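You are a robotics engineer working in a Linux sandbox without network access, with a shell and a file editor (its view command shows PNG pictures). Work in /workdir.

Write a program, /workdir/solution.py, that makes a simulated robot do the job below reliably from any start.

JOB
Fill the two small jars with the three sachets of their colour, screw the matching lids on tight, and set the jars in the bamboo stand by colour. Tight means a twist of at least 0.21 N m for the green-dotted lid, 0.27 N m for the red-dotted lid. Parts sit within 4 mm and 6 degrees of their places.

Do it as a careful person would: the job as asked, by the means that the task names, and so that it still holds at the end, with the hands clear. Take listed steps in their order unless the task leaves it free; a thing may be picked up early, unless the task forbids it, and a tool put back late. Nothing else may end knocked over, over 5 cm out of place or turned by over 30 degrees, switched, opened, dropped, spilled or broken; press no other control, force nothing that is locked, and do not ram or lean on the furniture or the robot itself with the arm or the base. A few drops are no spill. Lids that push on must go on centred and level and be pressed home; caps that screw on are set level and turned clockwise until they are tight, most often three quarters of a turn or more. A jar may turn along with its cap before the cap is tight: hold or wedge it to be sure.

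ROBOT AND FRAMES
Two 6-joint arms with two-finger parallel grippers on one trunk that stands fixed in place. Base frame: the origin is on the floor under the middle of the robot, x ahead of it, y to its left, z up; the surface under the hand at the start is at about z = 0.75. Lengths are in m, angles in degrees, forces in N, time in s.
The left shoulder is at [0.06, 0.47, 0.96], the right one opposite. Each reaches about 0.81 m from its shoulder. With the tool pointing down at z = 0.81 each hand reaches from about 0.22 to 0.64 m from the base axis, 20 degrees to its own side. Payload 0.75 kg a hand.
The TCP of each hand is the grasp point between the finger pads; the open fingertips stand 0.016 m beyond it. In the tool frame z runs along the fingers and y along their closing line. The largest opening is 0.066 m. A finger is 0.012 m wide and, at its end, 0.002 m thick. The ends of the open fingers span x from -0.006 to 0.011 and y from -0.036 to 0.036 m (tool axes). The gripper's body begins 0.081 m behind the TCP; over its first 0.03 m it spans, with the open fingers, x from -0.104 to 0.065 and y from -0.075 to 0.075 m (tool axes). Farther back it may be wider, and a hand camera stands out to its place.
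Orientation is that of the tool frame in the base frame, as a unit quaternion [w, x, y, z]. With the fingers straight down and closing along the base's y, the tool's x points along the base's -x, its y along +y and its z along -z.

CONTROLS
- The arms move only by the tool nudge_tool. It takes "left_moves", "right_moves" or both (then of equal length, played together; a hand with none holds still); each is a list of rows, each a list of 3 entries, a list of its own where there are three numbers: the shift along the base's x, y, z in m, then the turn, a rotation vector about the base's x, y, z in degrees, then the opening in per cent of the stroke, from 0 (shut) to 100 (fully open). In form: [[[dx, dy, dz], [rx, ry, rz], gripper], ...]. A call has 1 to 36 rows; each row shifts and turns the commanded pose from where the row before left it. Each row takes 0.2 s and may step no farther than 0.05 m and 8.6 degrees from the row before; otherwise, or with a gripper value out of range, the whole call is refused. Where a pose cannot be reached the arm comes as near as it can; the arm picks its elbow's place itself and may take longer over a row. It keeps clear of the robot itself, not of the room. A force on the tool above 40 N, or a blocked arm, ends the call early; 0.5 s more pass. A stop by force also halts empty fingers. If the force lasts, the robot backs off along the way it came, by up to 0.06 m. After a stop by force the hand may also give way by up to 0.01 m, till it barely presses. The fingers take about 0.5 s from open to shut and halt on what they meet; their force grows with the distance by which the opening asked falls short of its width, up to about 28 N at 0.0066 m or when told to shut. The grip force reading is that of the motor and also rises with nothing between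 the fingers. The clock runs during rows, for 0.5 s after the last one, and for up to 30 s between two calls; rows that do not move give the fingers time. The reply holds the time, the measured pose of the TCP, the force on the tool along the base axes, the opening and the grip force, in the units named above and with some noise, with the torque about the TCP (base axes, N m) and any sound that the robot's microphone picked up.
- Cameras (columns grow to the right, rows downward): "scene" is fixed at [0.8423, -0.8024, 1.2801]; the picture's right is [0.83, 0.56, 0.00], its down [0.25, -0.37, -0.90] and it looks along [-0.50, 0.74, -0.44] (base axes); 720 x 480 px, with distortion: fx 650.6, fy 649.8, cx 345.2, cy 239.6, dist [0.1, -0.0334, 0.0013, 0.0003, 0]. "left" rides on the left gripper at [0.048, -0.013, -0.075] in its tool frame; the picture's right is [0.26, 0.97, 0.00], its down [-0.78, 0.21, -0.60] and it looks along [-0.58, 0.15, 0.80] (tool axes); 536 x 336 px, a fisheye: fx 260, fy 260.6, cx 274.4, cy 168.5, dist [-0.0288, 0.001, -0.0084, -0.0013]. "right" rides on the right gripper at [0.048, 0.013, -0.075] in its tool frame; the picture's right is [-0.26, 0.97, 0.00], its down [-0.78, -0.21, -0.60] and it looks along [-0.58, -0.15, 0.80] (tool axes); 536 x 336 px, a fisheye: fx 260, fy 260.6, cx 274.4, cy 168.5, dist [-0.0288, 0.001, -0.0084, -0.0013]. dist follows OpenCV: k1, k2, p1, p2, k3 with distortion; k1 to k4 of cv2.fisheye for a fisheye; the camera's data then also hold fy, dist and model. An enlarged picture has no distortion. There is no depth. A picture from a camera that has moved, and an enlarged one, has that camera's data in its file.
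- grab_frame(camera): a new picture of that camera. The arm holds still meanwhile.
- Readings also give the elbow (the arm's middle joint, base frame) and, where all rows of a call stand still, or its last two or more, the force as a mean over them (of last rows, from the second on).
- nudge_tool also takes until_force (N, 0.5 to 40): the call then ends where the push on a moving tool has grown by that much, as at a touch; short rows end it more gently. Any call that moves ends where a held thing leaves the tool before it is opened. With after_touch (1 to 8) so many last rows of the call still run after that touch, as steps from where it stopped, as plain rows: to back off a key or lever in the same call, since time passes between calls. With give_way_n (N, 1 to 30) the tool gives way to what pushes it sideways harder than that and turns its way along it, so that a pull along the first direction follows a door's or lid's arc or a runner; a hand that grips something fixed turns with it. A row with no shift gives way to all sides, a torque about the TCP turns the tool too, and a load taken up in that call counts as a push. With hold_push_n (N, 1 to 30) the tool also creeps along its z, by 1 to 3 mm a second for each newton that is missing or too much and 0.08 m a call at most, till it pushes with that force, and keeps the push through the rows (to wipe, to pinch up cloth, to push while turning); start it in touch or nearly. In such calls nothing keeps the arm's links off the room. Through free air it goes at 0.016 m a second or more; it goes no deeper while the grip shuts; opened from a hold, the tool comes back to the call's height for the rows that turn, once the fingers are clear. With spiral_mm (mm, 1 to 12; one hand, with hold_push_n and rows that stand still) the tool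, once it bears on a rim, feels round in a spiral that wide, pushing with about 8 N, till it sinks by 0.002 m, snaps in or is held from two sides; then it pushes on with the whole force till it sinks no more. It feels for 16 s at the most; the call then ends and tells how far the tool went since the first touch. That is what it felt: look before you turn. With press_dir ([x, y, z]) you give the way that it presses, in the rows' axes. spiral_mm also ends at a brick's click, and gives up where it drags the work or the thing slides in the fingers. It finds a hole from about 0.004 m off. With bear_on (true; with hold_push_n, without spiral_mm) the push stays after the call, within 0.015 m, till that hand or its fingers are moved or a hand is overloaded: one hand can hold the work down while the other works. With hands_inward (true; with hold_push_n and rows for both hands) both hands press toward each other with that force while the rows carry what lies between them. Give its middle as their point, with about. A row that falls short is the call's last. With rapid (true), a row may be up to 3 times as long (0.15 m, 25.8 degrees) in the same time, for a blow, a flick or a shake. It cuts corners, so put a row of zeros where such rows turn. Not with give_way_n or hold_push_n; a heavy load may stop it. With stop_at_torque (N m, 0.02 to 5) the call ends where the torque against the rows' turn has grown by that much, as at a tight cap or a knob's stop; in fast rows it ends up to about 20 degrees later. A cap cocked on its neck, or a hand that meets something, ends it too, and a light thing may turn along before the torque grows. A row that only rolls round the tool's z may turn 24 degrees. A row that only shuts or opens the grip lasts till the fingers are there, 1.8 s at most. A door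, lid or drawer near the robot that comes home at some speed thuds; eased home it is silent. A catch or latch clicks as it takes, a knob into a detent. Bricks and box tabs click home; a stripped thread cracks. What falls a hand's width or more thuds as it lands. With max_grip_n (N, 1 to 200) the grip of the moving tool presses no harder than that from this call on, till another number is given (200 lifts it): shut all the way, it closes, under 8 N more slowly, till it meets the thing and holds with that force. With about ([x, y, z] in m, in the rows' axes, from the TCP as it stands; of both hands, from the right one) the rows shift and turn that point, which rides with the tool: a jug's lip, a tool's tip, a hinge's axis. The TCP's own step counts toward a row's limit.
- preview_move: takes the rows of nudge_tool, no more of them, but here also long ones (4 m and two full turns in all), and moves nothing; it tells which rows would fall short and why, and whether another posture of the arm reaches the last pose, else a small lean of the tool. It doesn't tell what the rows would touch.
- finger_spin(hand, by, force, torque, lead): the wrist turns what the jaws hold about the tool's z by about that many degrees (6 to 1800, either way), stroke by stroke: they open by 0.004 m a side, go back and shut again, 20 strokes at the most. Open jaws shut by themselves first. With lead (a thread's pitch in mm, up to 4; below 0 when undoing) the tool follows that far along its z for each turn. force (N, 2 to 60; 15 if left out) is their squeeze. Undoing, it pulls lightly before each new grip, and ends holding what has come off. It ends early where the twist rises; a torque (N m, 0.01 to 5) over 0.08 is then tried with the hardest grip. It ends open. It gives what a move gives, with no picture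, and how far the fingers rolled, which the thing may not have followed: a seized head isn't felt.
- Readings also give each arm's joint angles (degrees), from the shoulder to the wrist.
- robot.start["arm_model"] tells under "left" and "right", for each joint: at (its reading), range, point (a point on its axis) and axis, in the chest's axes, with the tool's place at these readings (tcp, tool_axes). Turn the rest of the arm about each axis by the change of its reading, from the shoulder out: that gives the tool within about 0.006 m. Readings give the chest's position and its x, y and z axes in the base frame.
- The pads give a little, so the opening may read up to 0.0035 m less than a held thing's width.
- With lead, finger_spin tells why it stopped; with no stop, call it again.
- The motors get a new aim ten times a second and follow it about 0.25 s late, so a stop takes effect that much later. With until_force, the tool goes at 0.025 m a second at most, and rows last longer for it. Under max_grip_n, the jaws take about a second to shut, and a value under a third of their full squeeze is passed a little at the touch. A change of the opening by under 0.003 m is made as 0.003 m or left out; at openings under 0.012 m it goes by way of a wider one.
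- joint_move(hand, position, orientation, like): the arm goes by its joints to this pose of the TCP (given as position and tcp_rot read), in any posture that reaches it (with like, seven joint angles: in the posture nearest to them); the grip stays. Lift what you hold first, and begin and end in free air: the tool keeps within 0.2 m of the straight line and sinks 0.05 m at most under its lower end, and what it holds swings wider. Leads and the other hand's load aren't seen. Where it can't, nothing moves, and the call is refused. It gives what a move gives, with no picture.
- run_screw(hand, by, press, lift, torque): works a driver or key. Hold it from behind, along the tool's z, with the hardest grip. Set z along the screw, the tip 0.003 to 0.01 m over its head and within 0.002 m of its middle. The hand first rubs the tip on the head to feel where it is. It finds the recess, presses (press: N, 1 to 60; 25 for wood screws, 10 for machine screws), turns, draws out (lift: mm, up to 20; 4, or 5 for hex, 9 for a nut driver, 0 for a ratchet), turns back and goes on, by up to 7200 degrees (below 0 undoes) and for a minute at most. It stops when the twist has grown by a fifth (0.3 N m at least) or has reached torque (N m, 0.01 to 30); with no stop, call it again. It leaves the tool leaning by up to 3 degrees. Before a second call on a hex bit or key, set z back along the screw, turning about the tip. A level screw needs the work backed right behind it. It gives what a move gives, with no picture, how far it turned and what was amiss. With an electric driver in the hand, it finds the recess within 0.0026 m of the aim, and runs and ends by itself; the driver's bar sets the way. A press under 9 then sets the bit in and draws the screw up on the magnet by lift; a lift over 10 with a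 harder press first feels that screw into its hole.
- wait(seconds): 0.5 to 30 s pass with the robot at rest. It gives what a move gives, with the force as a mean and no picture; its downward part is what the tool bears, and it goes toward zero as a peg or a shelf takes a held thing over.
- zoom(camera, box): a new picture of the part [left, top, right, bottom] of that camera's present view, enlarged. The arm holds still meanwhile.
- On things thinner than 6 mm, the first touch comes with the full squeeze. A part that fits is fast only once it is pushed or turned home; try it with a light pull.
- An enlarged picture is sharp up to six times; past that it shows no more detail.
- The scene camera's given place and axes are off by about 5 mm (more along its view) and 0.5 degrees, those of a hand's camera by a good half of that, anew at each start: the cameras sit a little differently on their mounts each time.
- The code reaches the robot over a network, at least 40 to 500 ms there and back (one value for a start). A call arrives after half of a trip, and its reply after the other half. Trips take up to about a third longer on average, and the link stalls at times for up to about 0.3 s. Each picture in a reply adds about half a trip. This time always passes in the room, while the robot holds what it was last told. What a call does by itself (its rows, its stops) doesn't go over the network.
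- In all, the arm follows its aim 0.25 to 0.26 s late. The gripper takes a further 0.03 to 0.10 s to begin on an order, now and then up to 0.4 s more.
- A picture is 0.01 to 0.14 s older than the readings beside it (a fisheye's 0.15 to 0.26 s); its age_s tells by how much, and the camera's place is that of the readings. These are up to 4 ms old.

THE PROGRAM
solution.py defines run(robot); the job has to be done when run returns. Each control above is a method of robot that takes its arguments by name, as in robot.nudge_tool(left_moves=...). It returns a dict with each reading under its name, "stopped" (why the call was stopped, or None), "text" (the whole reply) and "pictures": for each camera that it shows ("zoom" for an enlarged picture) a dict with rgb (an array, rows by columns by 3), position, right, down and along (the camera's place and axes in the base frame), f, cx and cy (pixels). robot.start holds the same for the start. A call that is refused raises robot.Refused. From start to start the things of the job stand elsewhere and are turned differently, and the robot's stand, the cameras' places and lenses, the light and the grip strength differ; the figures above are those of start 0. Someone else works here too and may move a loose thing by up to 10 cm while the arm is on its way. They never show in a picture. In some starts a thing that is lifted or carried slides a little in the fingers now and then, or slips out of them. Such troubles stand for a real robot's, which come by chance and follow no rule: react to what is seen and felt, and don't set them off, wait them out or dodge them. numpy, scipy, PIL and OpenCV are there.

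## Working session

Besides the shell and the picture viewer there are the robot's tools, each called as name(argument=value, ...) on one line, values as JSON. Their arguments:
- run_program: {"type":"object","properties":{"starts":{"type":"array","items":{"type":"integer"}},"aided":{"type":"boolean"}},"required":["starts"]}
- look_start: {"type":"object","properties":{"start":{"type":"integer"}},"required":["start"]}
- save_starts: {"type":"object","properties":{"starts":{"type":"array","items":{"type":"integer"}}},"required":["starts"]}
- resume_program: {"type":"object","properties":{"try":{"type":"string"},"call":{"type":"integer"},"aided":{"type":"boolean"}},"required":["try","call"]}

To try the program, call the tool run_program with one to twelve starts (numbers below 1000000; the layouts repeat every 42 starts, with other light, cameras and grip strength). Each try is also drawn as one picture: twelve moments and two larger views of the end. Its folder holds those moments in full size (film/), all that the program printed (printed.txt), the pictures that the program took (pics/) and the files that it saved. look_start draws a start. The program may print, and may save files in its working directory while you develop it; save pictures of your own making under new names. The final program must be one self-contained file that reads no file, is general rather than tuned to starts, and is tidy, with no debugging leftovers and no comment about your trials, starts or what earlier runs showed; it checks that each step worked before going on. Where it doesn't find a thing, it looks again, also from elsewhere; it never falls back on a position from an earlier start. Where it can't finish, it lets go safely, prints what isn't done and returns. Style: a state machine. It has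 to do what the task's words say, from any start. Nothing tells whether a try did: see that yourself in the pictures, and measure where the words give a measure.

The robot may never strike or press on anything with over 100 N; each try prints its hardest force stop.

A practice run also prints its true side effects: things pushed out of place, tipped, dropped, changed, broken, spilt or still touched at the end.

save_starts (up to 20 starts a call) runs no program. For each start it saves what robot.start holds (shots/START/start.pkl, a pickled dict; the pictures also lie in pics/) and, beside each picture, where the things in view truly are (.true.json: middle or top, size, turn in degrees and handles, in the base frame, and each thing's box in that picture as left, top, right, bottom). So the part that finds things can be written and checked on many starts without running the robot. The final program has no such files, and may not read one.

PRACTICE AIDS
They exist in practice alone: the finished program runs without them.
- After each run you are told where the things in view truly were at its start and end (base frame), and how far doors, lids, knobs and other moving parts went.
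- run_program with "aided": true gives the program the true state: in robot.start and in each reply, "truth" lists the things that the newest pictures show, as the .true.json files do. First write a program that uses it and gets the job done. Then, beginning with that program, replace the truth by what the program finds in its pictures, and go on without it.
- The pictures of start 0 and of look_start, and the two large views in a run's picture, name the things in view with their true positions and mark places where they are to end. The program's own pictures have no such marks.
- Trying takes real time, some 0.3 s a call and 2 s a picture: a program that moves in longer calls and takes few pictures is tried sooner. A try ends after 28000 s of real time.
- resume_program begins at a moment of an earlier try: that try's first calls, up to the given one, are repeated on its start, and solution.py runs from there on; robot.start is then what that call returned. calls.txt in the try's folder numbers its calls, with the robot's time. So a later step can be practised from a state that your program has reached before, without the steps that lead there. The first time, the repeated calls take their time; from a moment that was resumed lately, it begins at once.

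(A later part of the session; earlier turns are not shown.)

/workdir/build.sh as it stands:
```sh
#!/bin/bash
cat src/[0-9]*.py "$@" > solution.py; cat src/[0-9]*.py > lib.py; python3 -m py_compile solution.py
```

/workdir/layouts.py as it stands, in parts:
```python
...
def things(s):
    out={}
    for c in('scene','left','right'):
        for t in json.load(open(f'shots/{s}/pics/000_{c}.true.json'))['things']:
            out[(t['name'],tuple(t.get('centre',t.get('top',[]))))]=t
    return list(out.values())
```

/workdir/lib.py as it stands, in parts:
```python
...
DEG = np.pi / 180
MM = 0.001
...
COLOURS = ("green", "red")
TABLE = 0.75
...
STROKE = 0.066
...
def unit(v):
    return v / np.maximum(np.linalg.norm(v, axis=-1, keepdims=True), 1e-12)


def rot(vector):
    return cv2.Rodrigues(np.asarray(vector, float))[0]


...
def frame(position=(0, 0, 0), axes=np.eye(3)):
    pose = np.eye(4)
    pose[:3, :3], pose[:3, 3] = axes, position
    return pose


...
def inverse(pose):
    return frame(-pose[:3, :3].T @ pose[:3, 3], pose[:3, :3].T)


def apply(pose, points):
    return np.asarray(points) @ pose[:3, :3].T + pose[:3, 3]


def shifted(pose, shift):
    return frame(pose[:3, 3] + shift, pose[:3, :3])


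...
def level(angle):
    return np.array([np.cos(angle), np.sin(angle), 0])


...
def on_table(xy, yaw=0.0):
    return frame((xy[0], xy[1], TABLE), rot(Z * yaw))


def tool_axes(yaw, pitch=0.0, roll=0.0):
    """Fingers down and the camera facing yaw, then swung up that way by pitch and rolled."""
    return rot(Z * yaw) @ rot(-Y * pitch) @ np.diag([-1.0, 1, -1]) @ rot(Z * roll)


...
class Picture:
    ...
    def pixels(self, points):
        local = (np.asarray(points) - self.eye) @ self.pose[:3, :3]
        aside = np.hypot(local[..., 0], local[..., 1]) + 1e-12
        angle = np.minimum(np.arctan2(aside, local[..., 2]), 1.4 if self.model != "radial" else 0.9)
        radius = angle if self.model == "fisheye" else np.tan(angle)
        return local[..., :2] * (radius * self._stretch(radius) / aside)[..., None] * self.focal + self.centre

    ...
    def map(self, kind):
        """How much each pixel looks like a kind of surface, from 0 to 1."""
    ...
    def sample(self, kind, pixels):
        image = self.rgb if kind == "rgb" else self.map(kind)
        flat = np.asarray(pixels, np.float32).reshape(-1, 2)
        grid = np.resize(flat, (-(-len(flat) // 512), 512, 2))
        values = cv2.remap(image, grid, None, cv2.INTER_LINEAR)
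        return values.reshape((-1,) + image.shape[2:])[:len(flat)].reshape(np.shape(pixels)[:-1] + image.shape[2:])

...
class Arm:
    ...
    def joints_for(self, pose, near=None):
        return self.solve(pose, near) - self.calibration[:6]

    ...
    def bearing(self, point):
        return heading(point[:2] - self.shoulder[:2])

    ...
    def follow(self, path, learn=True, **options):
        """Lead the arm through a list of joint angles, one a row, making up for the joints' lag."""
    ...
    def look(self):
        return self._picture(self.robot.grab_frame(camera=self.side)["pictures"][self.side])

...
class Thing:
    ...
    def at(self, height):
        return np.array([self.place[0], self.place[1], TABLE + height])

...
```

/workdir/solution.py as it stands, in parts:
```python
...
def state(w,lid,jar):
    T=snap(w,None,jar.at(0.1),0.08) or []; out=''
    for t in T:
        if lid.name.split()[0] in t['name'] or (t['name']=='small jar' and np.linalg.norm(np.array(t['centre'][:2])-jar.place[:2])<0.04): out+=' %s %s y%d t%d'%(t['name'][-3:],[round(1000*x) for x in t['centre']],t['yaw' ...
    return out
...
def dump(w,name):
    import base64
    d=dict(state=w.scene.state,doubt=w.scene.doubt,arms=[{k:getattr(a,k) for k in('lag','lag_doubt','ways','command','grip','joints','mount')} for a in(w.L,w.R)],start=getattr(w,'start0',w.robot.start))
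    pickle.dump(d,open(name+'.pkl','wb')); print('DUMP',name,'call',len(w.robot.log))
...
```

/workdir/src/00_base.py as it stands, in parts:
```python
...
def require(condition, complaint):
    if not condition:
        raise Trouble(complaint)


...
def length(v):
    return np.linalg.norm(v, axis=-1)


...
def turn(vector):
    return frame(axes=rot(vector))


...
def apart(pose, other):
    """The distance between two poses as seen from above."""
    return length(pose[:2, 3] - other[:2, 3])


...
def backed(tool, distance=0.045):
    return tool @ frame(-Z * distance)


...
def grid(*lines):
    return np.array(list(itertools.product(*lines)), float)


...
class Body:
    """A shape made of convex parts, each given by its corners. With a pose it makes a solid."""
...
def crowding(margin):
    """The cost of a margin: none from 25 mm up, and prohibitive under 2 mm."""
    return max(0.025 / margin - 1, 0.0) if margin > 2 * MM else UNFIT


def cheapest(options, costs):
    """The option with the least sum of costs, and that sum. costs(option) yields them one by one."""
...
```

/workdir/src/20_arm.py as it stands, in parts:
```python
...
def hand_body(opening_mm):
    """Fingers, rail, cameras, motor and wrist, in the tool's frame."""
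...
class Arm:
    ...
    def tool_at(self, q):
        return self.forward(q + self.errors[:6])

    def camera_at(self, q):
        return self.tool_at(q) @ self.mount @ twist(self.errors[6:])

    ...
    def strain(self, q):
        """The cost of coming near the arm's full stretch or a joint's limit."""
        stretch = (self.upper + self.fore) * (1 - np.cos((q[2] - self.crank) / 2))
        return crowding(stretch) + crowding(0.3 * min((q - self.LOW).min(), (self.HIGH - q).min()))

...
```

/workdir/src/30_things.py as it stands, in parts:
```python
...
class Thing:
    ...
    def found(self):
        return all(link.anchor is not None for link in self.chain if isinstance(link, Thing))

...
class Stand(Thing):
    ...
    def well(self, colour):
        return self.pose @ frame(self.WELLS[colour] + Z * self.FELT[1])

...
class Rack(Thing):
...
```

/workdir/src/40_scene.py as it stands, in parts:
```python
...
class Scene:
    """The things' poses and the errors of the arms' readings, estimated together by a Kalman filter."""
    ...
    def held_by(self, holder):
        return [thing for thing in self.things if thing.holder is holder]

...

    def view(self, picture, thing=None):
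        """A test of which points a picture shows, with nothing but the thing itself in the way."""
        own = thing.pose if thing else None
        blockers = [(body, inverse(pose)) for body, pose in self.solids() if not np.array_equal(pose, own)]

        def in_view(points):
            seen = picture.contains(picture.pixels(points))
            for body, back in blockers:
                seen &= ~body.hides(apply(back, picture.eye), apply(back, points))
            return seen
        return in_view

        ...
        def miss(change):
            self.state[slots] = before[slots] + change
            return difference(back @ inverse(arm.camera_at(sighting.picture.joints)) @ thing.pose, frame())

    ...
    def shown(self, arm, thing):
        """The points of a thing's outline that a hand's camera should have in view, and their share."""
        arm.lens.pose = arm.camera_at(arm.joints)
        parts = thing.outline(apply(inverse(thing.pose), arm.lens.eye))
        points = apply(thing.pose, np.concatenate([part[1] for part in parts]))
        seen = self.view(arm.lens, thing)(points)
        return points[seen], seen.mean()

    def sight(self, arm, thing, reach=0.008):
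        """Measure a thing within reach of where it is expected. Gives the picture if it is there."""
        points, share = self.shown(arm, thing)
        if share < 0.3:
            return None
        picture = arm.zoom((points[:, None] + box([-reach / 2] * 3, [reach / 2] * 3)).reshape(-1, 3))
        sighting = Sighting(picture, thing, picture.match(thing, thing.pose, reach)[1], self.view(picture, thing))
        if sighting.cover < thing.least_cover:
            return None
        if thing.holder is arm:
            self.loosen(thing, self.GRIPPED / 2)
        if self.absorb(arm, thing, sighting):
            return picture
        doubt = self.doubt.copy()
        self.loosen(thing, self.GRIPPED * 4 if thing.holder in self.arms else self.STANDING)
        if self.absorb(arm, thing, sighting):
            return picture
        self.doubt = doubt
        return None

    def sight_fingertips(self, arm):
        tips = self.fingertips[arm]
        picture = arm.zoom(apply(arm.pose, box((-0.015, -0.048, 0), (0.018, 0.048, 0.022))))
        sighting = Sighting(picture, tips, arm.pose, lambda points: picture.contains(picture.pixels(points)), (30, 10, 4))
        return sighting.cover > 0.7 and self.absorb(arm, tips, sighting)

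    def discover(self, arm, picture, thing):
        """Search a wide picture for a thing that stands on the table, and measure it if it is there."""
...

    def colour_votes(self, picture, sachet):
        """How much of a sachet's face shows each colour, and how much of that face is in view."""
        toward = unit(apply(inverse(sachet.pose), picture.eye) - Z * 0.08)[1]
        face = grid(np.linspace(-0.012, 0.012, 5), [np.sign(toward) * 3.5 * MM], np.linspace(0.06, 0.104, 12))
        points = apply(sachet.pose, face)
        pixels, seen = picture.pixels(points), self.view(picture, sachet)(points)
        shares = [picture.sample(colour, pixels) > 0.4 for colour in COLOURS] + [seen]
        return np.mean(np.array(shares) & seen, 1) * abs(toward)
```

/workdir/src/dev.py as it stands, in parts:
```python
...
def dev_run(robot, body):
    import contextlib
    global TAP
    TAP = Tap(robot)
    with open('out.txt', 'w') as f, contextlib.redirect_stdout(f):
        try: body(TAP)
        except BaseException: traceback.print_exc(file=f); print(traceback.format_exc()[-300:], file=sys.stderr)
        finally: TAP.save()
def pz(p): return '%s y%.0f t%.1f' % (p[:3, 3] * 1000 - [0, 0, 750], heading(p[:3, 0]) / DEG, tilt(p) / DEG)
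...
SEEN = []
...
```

```bash
cd /workdir && cat > src/45_table.py <<'E'
class TableMap:
    """Which parts of the table are bare, going by the colour of the table top round the things."""

    CELL = 0.01
    LINES = np.arange(0.15, 0.85, CELL), np.arange(-0.7, 0.7, CELL)

    def __init__(self, scene, views):
        cells = grid(*self.LINES, [TABLE])
        near = np.min([thing.body.distance(apply(inverse(thing.pose), cells + Z * MM)) for thing in scene.loose], 0)
        votes = np.where(near < 0.008, 100.0, 0.0)
        for arm, picture in views:
            picture.pose = arm.camera_at(picture.joints)
            seen = scene.view(picture, own=arm)(cells) & (unit(picture.eye - cells)[:, 2] > 0.4)
            shades = np.log(picture.sample("rgb", picture.pixels(cells)) + 10)
            tints, round_things = np.diff(shades), seen & (near > 0.015) & (near < 0.04)
            if round_things.sum() > 20:
                alike = length(tints - np.median(tints[round_things], 0)) < 0.13
                votes += seen * np.where(alike, 1, -1)
        shape = [len(line) for line in self.LINES]
        bare = cv2.medianBlur((votes > 0).astype(np.uint8).reshape(shape), 3)
        self.room = cv2.distanceTransform(bare, cv2.DIST_L2, 5) * self.CELL - self.CELL / 2
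        self.cells = cells

    def room_at(self, points):
        """How far bare table stretches round each point."""
        indices = [np.clip(np.round((points[..., i] - line[0]) / self.CELL).astype(int), 0, len(line) - 1)
                   for i, line in enumerate(self.LINES)]
        return self.room[tuple(indices)]


E
cat > src/50_plans.py <<'E'
# ---------------------------------------------------------------- plans

def side_grip(height, pitch):
    """The tool's pose in the frame of a jar that it holds from the side."""
    return frame((-0.006, 0, height), tool_axes(0, pitch * DEG))


LEVEL_GRIPS = [(0, side_grip(0.085, 84)), (0.6, side_grip(0.092, 84))]
ANY_GRIPS = LEVEL_GRIPS + [(4, side_grip(0.09, 70)), (8, side_grip(0.09, 55))]
LID_GRIP = frame(Z * 0.0205, tool_axes(0))
SACHET_GRIP = frame(Z * 0.11, tool_axes(0, 35 * DEG))
SACHET_OPENING = 0.024

# While it is filled the jar leans away from the right hand, so that the sachets stack on its lower wall.
# A station is a frame at the jar's foot: x along the sachets' width, y toward that wall, z along the jar.
STATION_LEAN, STATION_TO_JAR = 24 * DEG, turn(Z * 110 * DEG)


class Planner:
    """Chooses ways, grips and places that keep the arms clear of the room and of their own limits."""

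    TABLE_TOP = (Body(box((0.2, -0.8, TABLE - 0.1), (1.0, 0.8, TABLE))), frame())
    CLUTTER_HEIGHT = 0.09

    def __init__(self, scene):
        self.scene, self.table = scene, None
        self.left, self.right = scene.arms

    def pose_costs(self, arm, tools, room, opening, load=()):
        """The costs of working precisely at these tool poses. load lists solids in the tool's frame."""
        postures = [arm.joints_for(tool) for tool in tools]
        yield sum(arm.strain(q) for q in postures) + min(3, crowding(0.08 * abs(postures[0][4])))
        for q, tool in zip(postures, tools):
            solids = arm.solids(q, opening) + [(body, tool @ held) for body, held in load]
            yield sum(crowding(min(gap(solid, other) for solid in solids)) for other in room)

    def route(self, arm, goal):
        """Joint angles, one a row, that lead through free air to a pose: up, across and down."""
        start, room = arm.pose, self.scene.solids(arm) + [self.TABLE_TOP]
        load = [(thing.body, thing.held) for thing in self.scene.held_by(arm)]

        def gaps(q):
            solids = arm.solids(q)
            solids += [(body, solids[0][1] @ held) for body, held in load]
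            return np.array([min(gap(solid, other, 0.025) for solid in solids) for other in room])

        def rows(height, across):
            path = [arm.joints]
            over_start, over_goal = (shifted(pose, Z * max(0, height - pose[2, 3])) for pose in (start, goal))
            path += arm.line(path[-1], over_start) if height > start[2, 3] else []
            path += across(path[-1], over_goal)
            return np.array(path + (arm.line(path[-1], goal) if height > goal[2, 3] else []))

        def costs(option):
            yield 6 * option[0] + 0.5 * (option[1] == arm.arc)
            path = rows(*option)
            twisted = np.abs(np.diff(path, axis=0)).max() > 13 * DEG or length(path[-1] - arm.joints_for(goal)) > DEG
            yield UNFIT if twisted else max(0, max(map(arm.strain, path)) - max(map(arm.strain, path[[0, -1]])))
            yield sum(self.load_costs(arm, path))
            worst = np.zeros(len(room))
            for q in np.concatenate([path[1:], (path[1:] + path[:-1]) / 2]):
                now = np.maximum(worst, [crowding(m) * (m < allowed) for m, allowed in zip(gaps(q), at_ends)])
                yield (now - worst).sum()
                worst = now

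        at_goal = gaps(arm.joints_for(goal))
        at_ends = np.minimum(gaps(arm.joints), np.maximum(at_goal, 3 * MM)) - MM
        heights = min(start[2, 3], goal[2, 3]) + np.arange(0, 0.32, 0.03)
        best, _ = cheapest(itertools.product(heights, (arm.line, arm.arc)), costs)
        require(best, f"the {arm.side} arm has no free way")
        return list(rows(*best)[1:])

    def load_costs(self, arm, path):
        """A carried jar stays about upright, and high over whatever isn't known to be bare table."""
        for jar in set(self.scene.held_by(arm)) & set(self.scene.jars.values()):
            poses = np.array([arm.tool_at(q) @ jar.held for q in path])
            yield UNFIT * (max(map(tilt, poses)) > 45 * DEG)
            away = np.minimum(*(length(poses[:, :2, 3] - end[:2, 3]) for end in poses[[0, -1]])) > 0.015
            low = poses[:, 2, 3] < TABLE + self.CLUTTER_HEIGHT
            yield 8 * np.any(away & low & (self.table.room_at(poses[:, :3, 3]) < Jar.RADIUS + 0.012))

    def rest(self, arm):
        """A pose out of the other arm's way."""
        yaw = np.sign(arm.shoulder[1]) * -20 * DEG
        return frame(arm.shoulder + level(yaw) * 0.24 + Z * 0.06, tool_axes(yaw))

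    def lookouts(self, arm):
        """Poses from which a hand's camera overlooks its side of the table."""
        for reach, inward in ((0.31, 35), (0.44, 50), (0.42, 15), (0.3, 70), (0.3, -5)):
            yaw = np.sign(arm.shoulder[1]) * -inward * DEG
            yield frame(arm.shoulder + level(yaw) * reach + Z * 0.06, tool_axes(yaw, -5 * DEG))

    def viewpoint(self, arm, point, distance, yaw, pitch, slant=14 * DEG):
        """The tool pose that has a point in view just before the fingertips, or None if it isn't free."""
        axes = tool_axes(yaw, pitch)
        ray = axes @ (-np.sin(slant), 0, np.cos(slant))
        tool = frame(point - ray * distance - axes @ (arm.mount[:3, 3] * (1, 0, 1)), axes)
        load = [(thing.body, thing.held) for thing in self.scene.held_by(arm)]
        return tool if sum(self.pose_costs(arm, [tool], self.scene.solids(arm), arm.opening, load)) < 3.1 else None

    def side_hold(self, arm, place, room, grips):
        """The best tool pose for holding a jar at a place from the side, and its cost."""
        def tool(aside, grip):
            return frame(place[:3, 3], rot(Z * (arm.bearing(place[:3, 3]) + aside))) @ grip[1]

        def costs(option):
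            yield option[1][0] + (option[0] / (35 * DEG)) ** 2
            hold = tool(*option)
            yield from self.pose_costs(arm, [hold, backed(hold), shifted(backed(hold), Z * 0.08)], room, STROKE)

        best, cost = cheapest(itertools.product(np.arange(-70, 71, 7) * DEG, grips), costs)
        return best and tool(*best), cost

    def lid_hold(self, lid, room):
        """The best tool pose for picking up a lid, and its cost."""
        def tool(aside):
            return on_table(lid.at(0), self.right.bearing(lid.at(0)) + aside) @ LID_GRIP

        def costs(aside):
            yield (aside / (120 * DEG)) ** 2
            yield from self.pose_costs(self.right, [tool(aside), backed(tool(aside), 0.06)], room, STROKE)

        best, cost = cheapest(np.arange(-150, 151, 15) * DEG, costs)
        return None if best is None else tool(best), cost

    def sachet_hold(self, sachet):
        """The tool pose for taking a sachet from the rack, with the hand on its own side."""
        flipped = sachet.pose[:3, 0] @ level(self.left.bearing(sachet.at(0))) < 0
        return sachet.pose @ turn(Z * np.pi * flipped) @ SACHET_GRIP

    def station(self, jar):
        """Where the right hand holds a jar for the left one to fill it."""
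        room, grip = self.scene.solids(*self.scene.arms), inverse(jar.held)
        picks = [self.sachet_hold(sachet) for sachet in self.scene.held_by(self.scene.rack) if sachet.colour == jar.colour]
        picking = [solid for pick in picks for lift in (0, 0.07, 0.14)
                   for solid in self.left.solids(self.left.joints_for(shifted(pick, Z * lift)), SACHET_OPENING)]

        def pose(x, y, height, yaw):
            return frame((x, y, TABLE + height), rot(Z * yaw) @ rot(-X * STATION_LEAN))

        def costs(option):
            yield 12 * option[2] + ((option[3] + 40 * DEG) / (40 * DEG)) ** 2 + 3 * abs(option[1] + 0.06)
            station = pose(*option)
            hold = station @ STATION_TO_JAR @ grip
            fills = [station @ frame(at) @ SACHET_GRIP for at in (Z * 0.045, Z * 0.16, (-0.11, 0, 0.15))]
            holding = self.right.solids(self.right.joints_for(hold)) + [(jar.body, station)]
            yield 2 * (option[2] < self.CLUTTER_HEIGHT and self.table.room_at(station[:3, 3]) < Jar.RADIUS)
            yield sum(self.left.strain(self.left.joints_for(fill)) for fill in fills)
            yield from self.pose_costs(self.right, [hold], room, None, [(jar.body, jar.held)])
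            yield from self.pose_costs(self.left, fills, room + holding[:2], SACHET_OPENING)
            yield 2 * crowding(min(gap(solid, other) for solid in holding for other in picking) - 0.01)

        options = grid(np.arange(0.27, 0.5, 0.04), np.arange(-0.22, 0.1, 0.04), (0.035, 0.07, 0.15),
                       np.arange(-70, 1, 15) * DEG)
        best, _ = cheapest(options, costs)
        require(best is not None, "there is no room for filling the " + jar.name)
        return pose(*best)

    def places(self, jar, costs):
        """The best place on the bare table to set a jar down, and its cost. costs(place, room) rates one."""
        room = self.scene.solids(*self.scene.arms, jar)
        points = grid(np.arange(0.24, 0.7, 0.015), np.arange(-0.6, 0.2, 0.015))

        def all_costs(place):
            yield crowding(2 * (self.table.room_at(place[:3, 3]) - Jar.RADIUS))
            rating = costs(place, room)
            yield next(rating)
            yield sum(crowding(1.5 * gap((jar.body, place), other)) for other in room)
            yield from rating
            yield self.side_hold(self.right, place, room, [(0, inverse(jar.held))] if jar.holder else LEVEL_GRIPS)[1]

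        return cheapest(map(on_table, points[self.table.room_at(points) > Jar.RADIUS]), all_costs)

    def capping_costs(self, jar, place, room):
        """The costs of screwing a jar's lid on at a place, with the left hand steadying the jar."""
        turning = frame(place[:3, 3] + Z * (Jar.LID_SET + 0.04), tool_axes(self.right.bearing(place[:3, 3])))
        reaching = frame(place[:3, 3], rot(Z * self.left.bearing(place[:3, 3]))) @ LEVEL_GRIPS[0][1]
        yield sum(arm.strain(arm.joints_for(tool)) for arm, tool in ((self.right, turning), (self.left, reaching)))
        hold, cost = self.side_hold(self.left, place, room, LEVEL_GRIPS)
        yield cost
        lid = self.scene.lids[jar.colour]
        if not lid.holder:
            steadying = self.left.solids(self.left.joints_for(hold), 2 * Jar.RADIUS) + [(jar.body, place)]
            yield self.lid_hold(lid, self.scene.solids(*self.scene.arms, jar, lid) + steadying)[1]

    def capping_place(self, jar):
        return self.places(jar, functools.partial(self.capping_costs, jar))

    def parking_place(self, jar):
        """A place where a jar is in nobody's way."""
        scene = self.scene
        lids = [lid for lid in scene.lids.values() if not lid.holder]
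        others = [other for other in scene.jars.values() if other is not jar and not other.holder]

        def costs(place, room):
            crowded = [apart(place, lid.pose) - 0.065 for lid in lids]
            crowded += [apart(place, scene.stand.well(colour)) - 0.06 for colour in COLOURS]
            yield (sum(crowding(margin / 2.5) for margin in crowded)
                   + 25 * max(0, 0.92 - length(place[:2, 3] - self.left.shoulder[:2])))
            for other in others:
                room = scene.solids(*scene.arms, jar, other) + [(jar.body, place)]
                yield self.side_hold(self.right, other.pose, room, ANY_GRIPS)[1]

        return self.places(jar, costs)

    def standing_cost(self, order):
        """The cost of taking the jars to their wells in this order."""
        scene, total = self.scene, 0.0
        poses = {jar: jar.pose for jar in scene.jars.values()}
        fixed = scene.solids(*scene.arms, *poses)
        for jar in order:
            room = fixed + [(other.body, pose) for other, pose in poses.items() if other is not jar]
            poses[jar] = scene.stand.well(jar.colour)
            total += sum(self.side_hold(self.right, place, room, ANY_GRIPS)[1] for place in (jar.pose, poses[jar]))
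        return total


E
python3 - <<'E'
p='/workdir/src/40_scene.py'; s=open(p).read()
old=s[s.index('    def view(self'):s.index('        def in_view')]
s=s.replace(old,'''    def view(self, arm, picture, thing=None):
        """A test of which points a hand's picture shows, with nothing but the thing itself in the way."""
        pose = thing.pose if thing else None
        solids = [solid for solid in self.solids() if not np.array_equal(solid[1], pose)]
        blockers = [(body, inverse(pose)) for body, pose in solids + arm.solids(picture.joints)[:1]]

''')
s=s.replace("self.view(arm.lens, thing)","self.view(arm, arm.lens, thing)").replace("self.view(picture, thing)","self.view(arm, picture, thing)")
s=s.replace("def colour_votes(self, picture, sachet)","def colour_votes(self, arm, picture, sachet)").replace("self.view(picture, sachet)","self.view(arm, picture, sachet)")
s=s.replace("        arm.lens.pose = arm.camera_at(arm.joints)\n","        arm.lens.pose, arm.lens.joints = arm.camera_at(arm.joints), arm.joints\n")
open(p,'w').write(s)
p='/workdir/src/45_table.py'; s=open(p).read()
s=s.replace("scene.view(picture, own=arm)","scene.view(arm, picture)")
open(p,'w').write(s)
E
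cat > src/60_job.py <<'E'
# ---------------------------------------------------------------- the job

class Job:
    """A state machine: each state does one step, checks it and returns the next state."""

    VIEWS = ((0, 5, 0.30), (45, 15, 0.29), (-45, 15, 0.29), (0, 35, 0.30), (-25, -10, 0.27), (40, 35, 0.30),
             (-40, 35, 0.30), (0, 50, 0.30), (75, 10, 0.29))

    def __init__(self, robot):
        self.robot, self.scene = robot, Scene(robot)
        self.plan = Planner(self.scene)
        self.left, self.right = self.scene.arms
        self.wide_views = []

    # -- moving and looking

    def travel(self, arm, goal):
        if arm.miss(goal) > 3 * MM:
            arm.follow(self.plan.route(arm, goal))

    def look_round(self, arm, point):
        """Take a hand's camera to one free viewpoint of a point after another."""
        for aside, pitch, distance in self.VIEWS:
            tool = self.plan.viewpoint(arm, point, distance, arm.bearing(point) + aside * DEG, pitch * DEG)
            if tool is not None and tool[2, 3] > TABLE + 0.17:
                self.travel(arm, tool)
                yield

    def search(self, arm, things):
        """Look over the table from one lookout after another till the things are found."""
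        for lookout in self.plan.lookouts(arm):
            self.travel(arm, lookout)
            picture = arm.look()
            self.wide_views.append((arm, picture))
            if arm not in self.tips_seen and self.scene.sight_fingertips(arm):
                self.tips_seen.add(arm)
            for thing in things:
                if not thing.found:
                    picture.pose = arm.camera_at(picture.joints)
                    self.scene.discover(arm, picture, thing)
            if all(thing.found for thing in things):
                return True
        return False

    def survey(self):
        scene = self.scene
        self.tips_seen = set()
        self.travel(self.left, self.plan.rest(self.left))
        self.search(self.right, scene.loose[:-1])
        landmarks = [thing for thing in scene.loose[:-1] if thing.found]
        point = np.mean([thing.at(0.01) for thing in landmarks[:3]], 0)
        for _ in itertools.islice(self.look_round(self.right, point), 5):
            self.wide_views.append((self.right, self.right.look()))
            for thing in landmarks:
                scene.sight(self.right, thing, 0.025)
        self.travel(self.right, self.plan.rest(self.right))
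        self.search(self.left, scene.loose)
        votes = np.zeros((6, 3))
        for _ in itertools.islice(self.look_round(self.left, scene.rack.at(0.025)), 5):
            self.wide_views.append((self.left, self.left.look()))
            scene.sight(self.left, scene.stand, 0.025)
            picture = scene.sight(self.left, scene.rack, 0.025)
            if picture:
                votes += [scene.colour_votes(self.left, self.wide_views[-1][1], sachet) for sachet in scene.sachets]
        print(votes.T*100)
        self.plan.table = TableMap(scene, self.wide_views)


E
cat > body.py <<'E'
def body(robot):
    job=Job(robot); t=time.time()
    try: job.survey()
    finally:
        sc=job.scene; print('cpu',time.process_time(),'t',job.right.reading['time_s'])
        for th in sc.loose: print(th.name, pz(th.pose) if th.found else None)
        pickle.dump(dict(state=sc.state,doubt=sc.doubt,anchors=[t.anchor for t in sc.things],views=[(a.side,p.joints) for a,p in job.wide_views],seen=SEEN),open('survey.pkl','wb'))
def run(robot): dev_run(robot,body)
E
./build.sh src/dev.py body.py && cat > t1.py <<'E'
from lib import *
import pickle,time
class Rb: pass
r=Rb(); r.start=pickle.load(open('shots/2/start.pkl','rb'))
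t=time.time(); job=Job(r); print(time.time()-t, len(hand_body(66).points), len(Jar.body.points), len(Rack.body.points))
for arm in job.scene.arms:
    for g in [job.plan.rest(arm)]+list(job.plan.lookouts(arm)):
        t=time.time(); p=job.plan.route(arm,g); print(arm.side,len(p),round(time.time()-t,2),np.round(p[-1]/DEG),arm.strain(p[-1]))
E
python3 t1.py
```

```text
0.00599360466003418 417 268 196
left 12 0.01 [-20. -22. 120.   0.  82.   0.] 0.0
left 8 0.01 [-35.  -5. 104.   0.  86.   0.] 0.0
left 11 0.01 [-50.  20.  71.   0.  94.   0.] 0.0
left 13 0.01 [-15.  16.  77.   0.  92.   0.] 0.0
left 14 0.01 [-70.  -7. 106.   0.  86.   0.] 0.0
left 17 0.01 [  5.  -7. 106.   0.  86.   0.] 0.0
right 11 0.01 [ 20. -22. 120.   0.  82.  -0.] 0.0
right 8 0.01 [ 35.  -5. 104.   0.  86.  -0.] 0.0
right 11 0.01 [50. 20. 71.  0. 94.  0.] 0.0
right 12 0.01 [15. 16. 77.  0. 92.  0.] 0.0
right 15 0.01 [ 70.  -7. 106.   0.  86.  -0.] 0.0
right 16 0.01 [ -5.  -7. 106.   0.  86.  -0.] 0.0
```

run_program(starts=[0,1,5,9,17,20,28,36])

```text
start 0: the program ran to its end; ended at 78 s after 69 calls; force stops 0; side effects: none; picture: runs/017_start0/film.png
truly, at the start (base frame, m): bamboo jar stand middle [0.583, -0.164, 0.762], turned -24.0 degrees; small jar middle [0.546, -0.4, 0.817], turned -121.0 degrees; slim tea sachet middle [0.367, 0.037, 0.816], turned -97.0 degrees; slim tea sachet middle [0.354, -0.074, 0.816], turned -97.0 degrees; slim tea sachet middle [0.404, -0.024, 0.816], turned -97.0 degrees; small jar middle [0.507, -0.303, 0.817], turned 137.0 degrees; slim tea sachet middle [0.361, -0.018, 0.816], turned -97.0 degrees; slim tea sachet middle [0.411, 0.032, 0.816], turned -97.0 degrees; slim tea sachet middle [0.397, -0.079, 0.816], turned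 -97.0 degrees; green-dotted lid middle [0.418, -0.262, 0.758], turned -85.0 degrees; red-dotted lid middle [0.371, -0.359, 0.758], turned -94.0 degrees; sachet rack middle [0.382, -0.021, 0.775], turned -97.0 degrees; cereal bowl middle [0.68, -0.33, 0.784], turned -90.0 degrees; kitchen scale tare button middle [0.607, 0.041, 0.769], slid to -0.0 (shut 0.0, open 0.002)
truly, at the end (base frame, m): bamboo jar stand middle [0.583, -0.164, 0.762], turned -24.0 degrees; small jar middle [0.546, -0.4, 0.817], turned -121.0 degrees; slim tea sachet middle [0.367, 0.037, 0.816], turned -97.0 degrees; slim tea sachet middle [0.354, -0.074, 0.816], turned -97.0 degrees; slim tea sachet middle [0.404, -0.024, 0.816], turned -97.0 degrees; small jar middle [0.507, -0.303, 0.817], turned 137.0 degrees; slim tea sachet middle [0.361, -0.018, 0.816], turned -97.0 degrees; slim tea sachet middle [0.411, 0.032, 0.816], turned -97.0 degrees; slim tea sachet middle [0.397, -0.079, 0.816], turned -97.0 degrees; green-dotted lid middle [0.418, -0.262, 0.758], turned -85.0 degrees; red-dotted lid middle [0.371, -0.359, 0.758], turned -94.0 degrees; sachet rack middle [0.382, -0.021, 0.775], turned -97.0 degrees; kitchen scale tare button middle [0.607, 0.041, 0.769], slid to -0.0 (shut 0.0, open 0.002)
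truly, parts that move: kitchen scale tare button slides from 0 (shut) to 2 (open) mm: -0 at the start, -0 to -0 on the way, -0 at the end

start 1: the program ran to its end; ended at 102 s after 70 calls; force stops 0; side effects: none; picture: runs/017_start1/film.png
truly, at the start (base frame, m): bamboo jar stand middle [0.45, 0.017, 0.762], turned 92.0 degrees; small jar middle [0.426, -0.291, 0.817], turned -87.0 degrees; slim tea sachet middle [0.302, 0.187, 0.816], turned -94.0 degrees; slim tea sachet middle [0.294, 0.075, 0.816], turned -94.0 degrees; slim tea sachet middle [0.342, 0.128, 0.816], turned -94.0 degrees; small jar middle [0.615, -0.067, 0.817], turned -19.0 degrees; slim tea sachet middle [0.298, 0.131, 0.816], turned -94.0 degrees; slim tea sachet middle [0.346, 0.184, 0.816], turned -94.0 degrees; slim tea sachet middle [0.338, 0.072, 0.816], turned -94.0 degrees; green-dotted lid middle [0.316, -0.186, 0.758], turned -87.0 degrees; red-dotted lid middle [0.453, -0.131, 0.758], turned -95.0 degrees; sachet rack middle [0.32, 0.129, 0.775], turned -94.0 degrees; kitchen scale tare button middle [0.557, 0.14, 0.769], slid to -0.0 (shut 0.0, open 0.002); kitchen scale middle [0.64, 0.2, 0.759], turned -87.0 degrees; cereal bowl middle [0.63, -0.23, 0.784], turned -90.0 degrees; big white box middle [0.641, 0.515, 0.827], turned -92.0 degrees
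truly, at the end (base frame, m): bamboo jar stand middle [0.45, 0.017, 0.762], turned 92.0 degrees; small jar middle [0.426, -0.291, 0.817], turned -87.0 degrees; slim tea sachet middle [0.302, 0.187, 0.816], turned -94.0 degrees; slim tea sachet middle [0.294, 0.075, 0.816], turned -94.0 degrees; slim tea sachet middle [0.342, 0.128, 0.816], turned -94.0 degrees; small jar middle [0.615, -0.067, 0.817], turned -19.0 degrees; slim tea sachet middle [0.298, 0.131, 0.816], turned -94.0 degrees; slim tea sachet middle [0.346, 0.184, 0.816], turned -94.0 degrees; slim tea sachet middle [0.338, 0.072, 0.816], turned -94.0 degrees; green-dotted lid middle [0.316, -0.186, 0.758], turned -87.0 degrees; red-dotted lid middle [0.453, -0.131, 0.758], turned -95.0 degrees; sachet rack middle [0.32, 0.129, 0.775], turned -94.0 degrees; kitchen scale tare button middle [0.557, 0.14, 0.769], slid to -0.0 (shut 0.0, open 0.002); kitchen scale middle [0.64, 0.2, 0.759], turned -87.0 degrees
truly, parts that move: kitchen scale tare button slides from 0 (shut) to 2 (open) mm: -0 at the start, -0 to -0 on the way, -0 at the end

start 5: the program ran to its end; ended at 67 s after 68 calls; force stops 0; side effects: none; picture: runs/017_start5/film.png
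truly, at the start (base frame, m): bamboo jar stand middle [0.5, 0.017, 0.762], turned 175.0 degrees; small jar middle [0.531, -0.272, 0.817], turned -44.0 degrees; slim tea sachet middle [0.497, 0.237, 0.816], turned -90.0 degrees; slim tea sachet middle [0.497, 0.125, 0.816], turned -90.0 degrees; slim tea sachet middle [0.541, 0.182, 0.816], turned -90.0 degrees; small jar middle [0.59, -0.158, 0.817], turned -19.0 degrees; slim tea sachet middle [0.497, 0.181, 0.816], turned -90.0 degrees; slim tea sachet middle [0.541, 0.238, 0.816], turned -90.0 degrees; slim tea sachet middle [0.541, 0.126, 0.816], turned -90.0 degrees; green-dotted lid middle [0.499, -0.103, 0.758], turned -108.0 degrees; red-dotted lid middle [0.445, -0.265, 0.758], turned -90.0 degrees; sachet rack middle [0.519, 0.181, 0.775], turned -90.0 degrees; kitchen scale tare button middle [0.657, 0.14, 0.769], slid to -0.0 (shut 0.0, open 0.002); kitchen scale middle [0.74, 0.2, 0.759], turned -87.0 degrees
truly, at the end (base frame, m): bamboo jar stand middle [0.5, 0.017, 0.762], turned 175.0 degrees; small jar middle [0.531, -0.272, 0.817], turned -44.0 degrees; slim tea sachet middle [0.497, 0.237, 0.816], turned -90.0 degrees; slim tea sachet middle [0.497, 0.125, 0.816], turned -90.0 degrees; slim tea sachet middle [0.541, 0.182, 0.816], turned -90.0 degrees; small jar middle [0.59, -0.158, 0.817], turned -19.0 degrees; slim tea sachet middle [0.497, 0.181, 0.816], turned -90.0 degrees; slim tea sachet middle [0.541, 0.238, 0.816], turned -90.0 degrees; slim tea sachet middle [0.541, 0.126, 0.816], turned -90.0 degrees; green-dotted lid middle [0.499, -0.103, 0.758], turned -108.0 degrees; red-dotted lid middle [0.445, -0.265, 0.758], turned -90.0 degrees; sachet rack middle [0.519, 0.181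, 0.775], turned -90.0 degrees; kitchen scale tare button middle [0.657, 0.14, 0.769], slid to -0.0 (shut 0.0, open 0.002); kitchen scale middle [0.74, 0.2, 0.759], turned -87.0 degrees
truly, parts that move: kitchen scale tare button slides from 0 (shut) to 2 (open) mm: -0 at the start, -0 to -0 on the way, -0 at the end

start 9: the program ran to its end; ended at 61 s after 64 calls; force stops 0; side effects: none; picture: runs/017_start9/film.png
truly, at the start (base frame, m): bamboo jar stand middle [0.516, -0.06, 0.762], turned 7.0 degrees; small jar middle [0.379, -0.222, 0.817], turned -121.0 degrees; slim tea sachet middle [0.362, 0.237, 0.816], turned -102.0 degrees; slim tea sachet middle [0.34, 0.127, 0.816], turned -102.0 degrees; slim tea sachet middle [0.394, 0.173, 0.816], turned -102.0 degrees; small jar middle [0.493, -0.18, 0.817], turned 165.0 degrees; slim tea sachet middle [0.351, 0.182, 0.816], turned -102.0 degrees; slim tea sachet middle [0.406, 0.228, 0.816], turned -102.0 degrees; slim tea sachet middle [0.383, 0.118, 0.816], turned -102.0 degrees; green-dotted lid middle [0.346, -0.073, 0.758], turned -121.0 degrees; red-dotted lid middle [0.389, -0.32, 0.758], turned -71.0 degrees; sachet rack middle [0.373, 0.177, 0.775], turned -102.0 degrees; cereal bowl middle [0.63, -0.28, 0.784], turned -90.0 degrees; kitchen scale tare button middle [0.557, 0.09, 0.769], slid to -0.0 (shut 0.0, open 0.002); kitchen scale middle [0.64, 0.15, 0.759], turned -87.0 degrees
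truly, at the end (base frame, m): bamboo jar stand middle [0.516, -0.06, 0.762], turned 7.0 degrees; small jar middle [0.379, -0.222, 0.817], turned -121.0 degrees; slim tea sachet middle [0.362, 0.237, 0.816], turned -102.0 degrees; slim tea sachet middle [0.34, 0.127, 0.816], turned -102.0 degrees; slim tea sachet middle [0.394, 0.173, 0.816], turned -102.0 degrees; small jar middle [0.493, -0.18, 0.817], turned 165.0 degrees; slim tea sachet middle [0.351, 0.182, 0.816], turned -102.0 degrees; slim tea sachet middle [0.406, 0.228, 0.816], turned -102.0 degrees; slim tea sachet middle [0.383, 0.118, 0.816], turned -102.0 degrees; green-dotted lid middle [0.346, -0.073, 0.758], turned -121.0 degrees; red-dotted lid middle [0.389, -0.32, 0.758], turned -71.0 degrees; sachet rack middle [0.373, 0.177, 0.775], turned -102.0 degrees; kitchen scale tare button middle [0.557, 0.09, 0.769], slid to -0.0 (shut 0.0, open 0.002); kitchen scale middle [0.64, 0.15, 0.759], turned -87.0 degrees; big white box middle [0.641, 0.465, 0.827], turned -92.0 degrees; cereal bowl middle [0.63, -0.28, 0.784], turned -90.0 degrees
truly, parts that move: kitchen scale tare button slides from 0 (shut) to 2 (open) mm: -0 at the start, -0 to -0 on the way, -0 at the end

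start 17: the program ran to its end; ended at 76 s after 66 calls; force stops 0; side effects: none; picture: runs/017_start17/film.png
truly, at the start (base frame, m): bamboo jar stand middle [0.545, -0.081, 0.762], turned -51.0 degrees; small jar middle [0.475, -0.335, 0.817], turned 102.0 degrees; slim tea sachet middle [0.359, 0.128, 0.816], turned -98.0 degrees; slim tea sachet middle [0.343, 0.017, 0.816], turned -98.0 degrees; slim tea sachet middle [0.395, 0.066, 0.816], turned -98.0 degrees; small jar middle [0.557, -0.287, 0.817], turned -87.0 degrees; slim tea sachet middle [0.351, 0.072, 0.816], turned -98.0 degrees; slim tea sachet middle [0.403, 0.122, 0.816], turned -98.0 degrees; slim tea sachet middle [0.387, 0.011, 0.816], turned -98.0 degrees; green-dotted lid middle [0.395, -0.216, 0.758], turned -88.0 degrees; red-dotted lid middle [0.388, -0.318, 0.758], turned -95.0 degrees; sachet rack middle [0.373, 0.069, 0.775], turned -98.0 degrees; kitchen scale tare button middle [0.607, 0.09, 0.769], slid to -0.0 (shut 0.0, open 0.002); kitchen scale middle [0.69, 0.15, 0.759], turned -87.0 degrees
truly, at the end (base frame, m): bamboo jar stand middle [0.545, -0.081, 0.762], turned -51.0 degrees; small jar middle [0.475, -0.335, 0.817], turned 102.0 degrees; slim tea sachet middle [0.359, 0.128, 0.816], turned -98.0 degrees; slim tea sachet middle [0.343, 0.017, 0.816], turned -98.0 degrees; slim tea sachet middle [0.395, 0.066, 0.816], turned -98.0 degrees; small jar middle [0.557, -0.287, 0.817], turned -87.0 degrees; slim tea sachet middle [0.351, 0.072, 0.816], turned -98.0 degrees; slim tea sachet middle [0.403, 0.122, 0.816], turned -98.0 degrees; slim tea sachet middle [0.387, 0.011, 0.816], turned -98.0 degrees; green-dotted lid middle [0.395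, -0.216, 0.758], turned -88.0 degrees; red-dotted lid middle [0.388, -0.318, 0.758], turned -95.0 degrees; sachet rack middle [0.373, 0.069, 0.775], turned -98.0 degrees; kitchen scale tare button middle [0.607, 0.09, 0.769], slid to -0.0 (shut 0.0, open 0.002); kitchen scale middle [0.69, 0.15, 0.759], turned -87.0 degrees
truly, parts that move: kitchen scale tare button slides from 0 (shut) to 2 (open) mm: -0 at the start, -0 to -0 on the way, -0 at the end

start 20: the program ran to its end; ended at 94 s after 64 calls; force stops 0; side effects: none; picture: runs/017_start20/film.png
truly, at the start (base frame, m): bamboo jar stand middle [0.56, -0.022, 0.762], turned -43.0 degrees; small jar middle [0.439, -0.264, 0.817], turned -20.0 degrees; slim tea sachet middle [0.395, 0.309, 0.816], turned -89.0 degrees; slim tea sachet middle [0.397, 0.197, 0.816], turned -89.0 degrees; slim tea sachet middle [0.44, 0.254, 0.816], turned -89.0 degrees; small jar middle [0.5, -0.173, 0.817], turned -112.0 degrees; slim tea sachet middle [0.396, 0.253, 0.816], turned -89.0 degrees; slim tea sachet middle [0.439, 0.31, 0.816], turned -89.0 degrees; slim tea sachet middle [0.441, 0.198, 0.816], turned -89.0 degrees; green-dotted lid middle [0.309, -0.106, 0.758], turned -92.0 degrees; red-dotted lid middle [0.345, -0.265, 0.758], turned -90.0 degrees; sachet rack middle [0.418, 0.254, 0.775], turned -89.0 degrees; kitchen scale tare button middle [0.557, 0.141, 0.769], slid to -0.0 (shut 0.0, open 0.002); kitchen scale middle [0.64, 0.2, 0.759], turned -87.0 degrees; cereal bowl middle [0.63, -0.23, 0.784], turned -90.0 degrees; big white box middle [0.641, 0.515, 0.827], turned -92.0 degrees
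truly, at the end (base frame, m): bamboo jar stand middle [0.56, -0.022, 0.762], turned -43.0 degrees; small jar middle [0.439, -0.264, 0.817], turned -20.0 degrees; slim tea sachet middle [0.395, 0.309, 0.816], turned -89.0 degrees; slim tea sachet middle [0.397, 0.197, 0.816], turned -89.0 degrees; slim tea sachet middle [0.44, 0.254, 0.816], turned -89.0 degrees; small jar middle [0.5, -0.173, 0.817], turned -112.0 degrees; slim tea sachet middle [0.396, 0.253, 0.816], turned -89.0 degrees; slim tea sachet middle [0.439, 0.31, 0.816], turned -89.0 degrees; slim tea sachet middle [0.441, 0.198, 0.816], turned -89.0 degrees; green-dotted lid middle [0.309, -0.106, 0.758], turned -92.0 degrees; red-dotted lid middle [0.345, -0.265, 0.758], turned -90.0 degrees; sachet rack middle [0.418, 0.254, 0.775], turned -89.0 degrees; kitchen scale tare button middle [0.557, 0.141, 0.769], slid to -0.0 (shut 0.0, open 0.002); kitchen scale middle [0.64, 0.2, 0.759], turned -87.0 degrees; big white box middle [0.641, 0.515, 0.827], turned -92.0 degrees; big parcel middle [0.749, 0.505, 1.015], turned -93.0 degrees
truly, parts that move: kitchen scale tare button slides from 0 (shut) to 2 (open) mm: -0 at the start, -0 to -0 on the way, -0 at the end

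start 28: the program ran to its end; ended at 89 s after 82 calls; force stops 0; side effects: parcel was pushed out of place; picture: runs/017_start28/film.png
truly, at the start (base frame, m): bamboo jar stand middle [0.348, -0.24, 0.762], turned -177.0 degrees; small jar middle [0.446, -0.468, 0.817], turned 97.0 degrees; slim tea sachet middle [0.345, 0.043, 0.816], turned -84.0 degrees; slim tea sachet middle [0.357, -0.068, 0.816], turned -84.0 degrees; slim tea sachet middle [0.394, -0.008, 0.816], turned -84.0 degrees; small jar middle [0.406, -0.376, 0.817], turned 140.0 degrees; slim tea sachet middle [0.351, -0.012, 0.816], turned -84.0 degrees; slim tea sachet middle [0.389, 0.048, 0.816], turned -84.0 degrees; slim tea sachet middle [0.4, -0.063, 0.816], turned -84.0 degrees; green-dotted lid middle [0.307, -0.342, 0.758], turned -88.0 degrees; red-dotted lid middle [0.273, -0.475, 0.758], turned -86.0 degrees; sachet rack middle [0.373, -0.01, 0.775], turned -84.0 degrees; kitchen scale tare button middle [0.507, -0.06, 0.769], slid to -0.0 (shut 0.0, open 0.002); cereal bowl middle [0.58, -0.43, 0.784], turned -90.0 degrees; kitchen scale middle [0.59, 0.0, 0.759], turned -87.0 degrees; big white box middle [0.591, 0.315, 0.827], turned -92.0 degrees
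truly, at the end (base frame, m): bamboo jar stand middle [0.348, -0.24, 0.762], turned -177.0 degrees; small jar middle [0.446, -0.468, 0.817], turned 97.0 degrees; slim tea sachet middle [0.345, 0.043, 0.816], turned -84.0 degrees; slim tea sachet middle [0.357, -0.068, 0.816], turned -84.0 degrees; slim tea sachet middle [0.394, -0.008, 0.816], turned -84.0 degrees; small jar middle [0.406, -0.376, 0.817], turned 140.0 degrees; slim tea sachet middle [0.351, -0.012, 0.816], turned -84.0 degrees; slim tea sachet middle [0.389, 0.048, 0.816], turned -84.0 degrees; slim tea sachet middle [0.4, -0.063, 0.816], turned -84.0 degrees; green-dotted lid middle [0.307, -0.342, 0.758], turned -88.0 degrees; red-dotted lid middle [0.273, -0.475, 0.758], turned -86.0 degrees; sachet rack middle [0.373, -0.01, 0.775], turned -84.0 degrees; kitchen scale tare button middle [0.507, -0.06, 0.769], slid to -0.0 (shut 0.0, open 0.002); cereal bowl middle [0.58, -0.43, 0.784], turned -90.0 degrees; kitchen scale middle [0.59, 0.0, 0.759], turned -87.0 degrees
truly, parts that move: kitchen scale tare button slides from 0 (shut) to 2 (open) mm: -0 at the start, -0 to -0 on the way, -0 at the end; controller grip button slides from 0 (shut) to 3 (open) mm: -0 at the start, -0 to -0 on the way, -0 at the end; controller thumb stick turns from 0 (shut) to 22 (open) degrees: 0 at the start, 0 to 0 on the way, 0 at the end; controller power button slides from 0 (shut) to 1 (open) mm: -0 at the start, -0 to -0 on the way, -0 at the end; controller menu button slides from 0 (shut) to 1 (open) mm: -0 at the start, -0 to -0 on the way, -0 at the end
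                        ^^^^^^^^^
  File "solution.py", line 612, in held
    return self.anchor @ twist(self.errors)
           ~~~~~~~~~~~~^~~~~~~~~~~~~~~~~~~~
ValueError: matmul: Input operand 0 does not have enough dimensions (has 0, gufunc core with signature (n?,k),(k,m?)->(n?,m?) requires 1)

start 36: the program ran to its end; ended at 70 s after 63 calls; force stops 0; side effects: none; picture: runs/017_start36/film.png
truly, at the start (base frame, m): bamboo jar stand middle [0.599, -0.03, 0.762], turned -167.0 degrees; small jar middle [0.553, -0.294, 0.817], turned 68.0 degrees; slim tea sachet middle [0.51, 0.276, 0.816], turned -90.0 degrees; slim tea sachet middle [0.51, 0.164, 0.816], turned -90.0 degrees; slim tea sachet middle [0.554, 0.22, 0.816], turned -90.0 degrees; small jar middle [0.598, -0.187, 0.817], turned 6.0 degrees; slim tea sachet middle [0.51, 0.22, 0.816], turned -90.0 degrees; slim tea sachet middle [0.554, 0.276, 0.816], turned -90.0 degrees; slim tea sachet middle [0.554, 0.164, 0.816], turned -90.0 degrees; green-dotted lid middle [0.481, -0.157, 0.758], turned -95.0 degrees; red-dotted lid middle [0.469, -0.247, 0.758], turned -89.0 degrees; sachet rack middle [0.532, 0.22, 0.775], turned -90.0 degrees; kitchen scale tare button middle [0.657, 0.141, 0.769], slid to -0.0 (shut 0.0, open 0.002); kitchen scale middle [0.74, 0.2, 0.759], turned -87.0 degrees
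truly, at the end (base frame, m): bamboo jar stand middle [0.599, -0.03, 0.762], turned -167.0 degrees; small jar middle [0.553, -0.294, 0.817], turned 68.0 degrees; slim tea sachet middle [0.51, 0.276, 0.816], turned -90.0 degrees; slim tea sachet middle [0.51, 0.164, 0.816], turned -90.0 degrees; slim tea sachet middle [0.554, 0.22, 0.816], turned -90.0 degrees; small jar middle [0.598, -0.187, 0.817], turned 6.0 degrees; slim tea sachet middle [0.51, 0.22, 0.816], turned -90.0 degrees; slim tea sachet middle [0.554, 0.276, 0.816], turned -90.0 degrees; slim tea sachet middle [0.554, 0.164, 0.816], turned -90.0 degrees; green-dotted lid middle [0.481, -0.157, 0.758], turned -95.0 degrees; red-dotted lid middle [0.469, -0.247, 0.758], turned -89.0 degrees; sachet rack middle [0.532, 0.22, 0.775], turned -90.0 degrees; kitchen scale tare button middle [0.657, 0.141, 0.769], slid to -0.0 (shut 0.0, open 0.002); kitchen scale middle [0.74, 0.2, 0.759], turned -87.0 degrees
truly, parts that move: kitchen scale tare button slides from 0 (shut) to 2 (open) mm: -0 at the start, -0 to -0 on the way, -0 at the end
```

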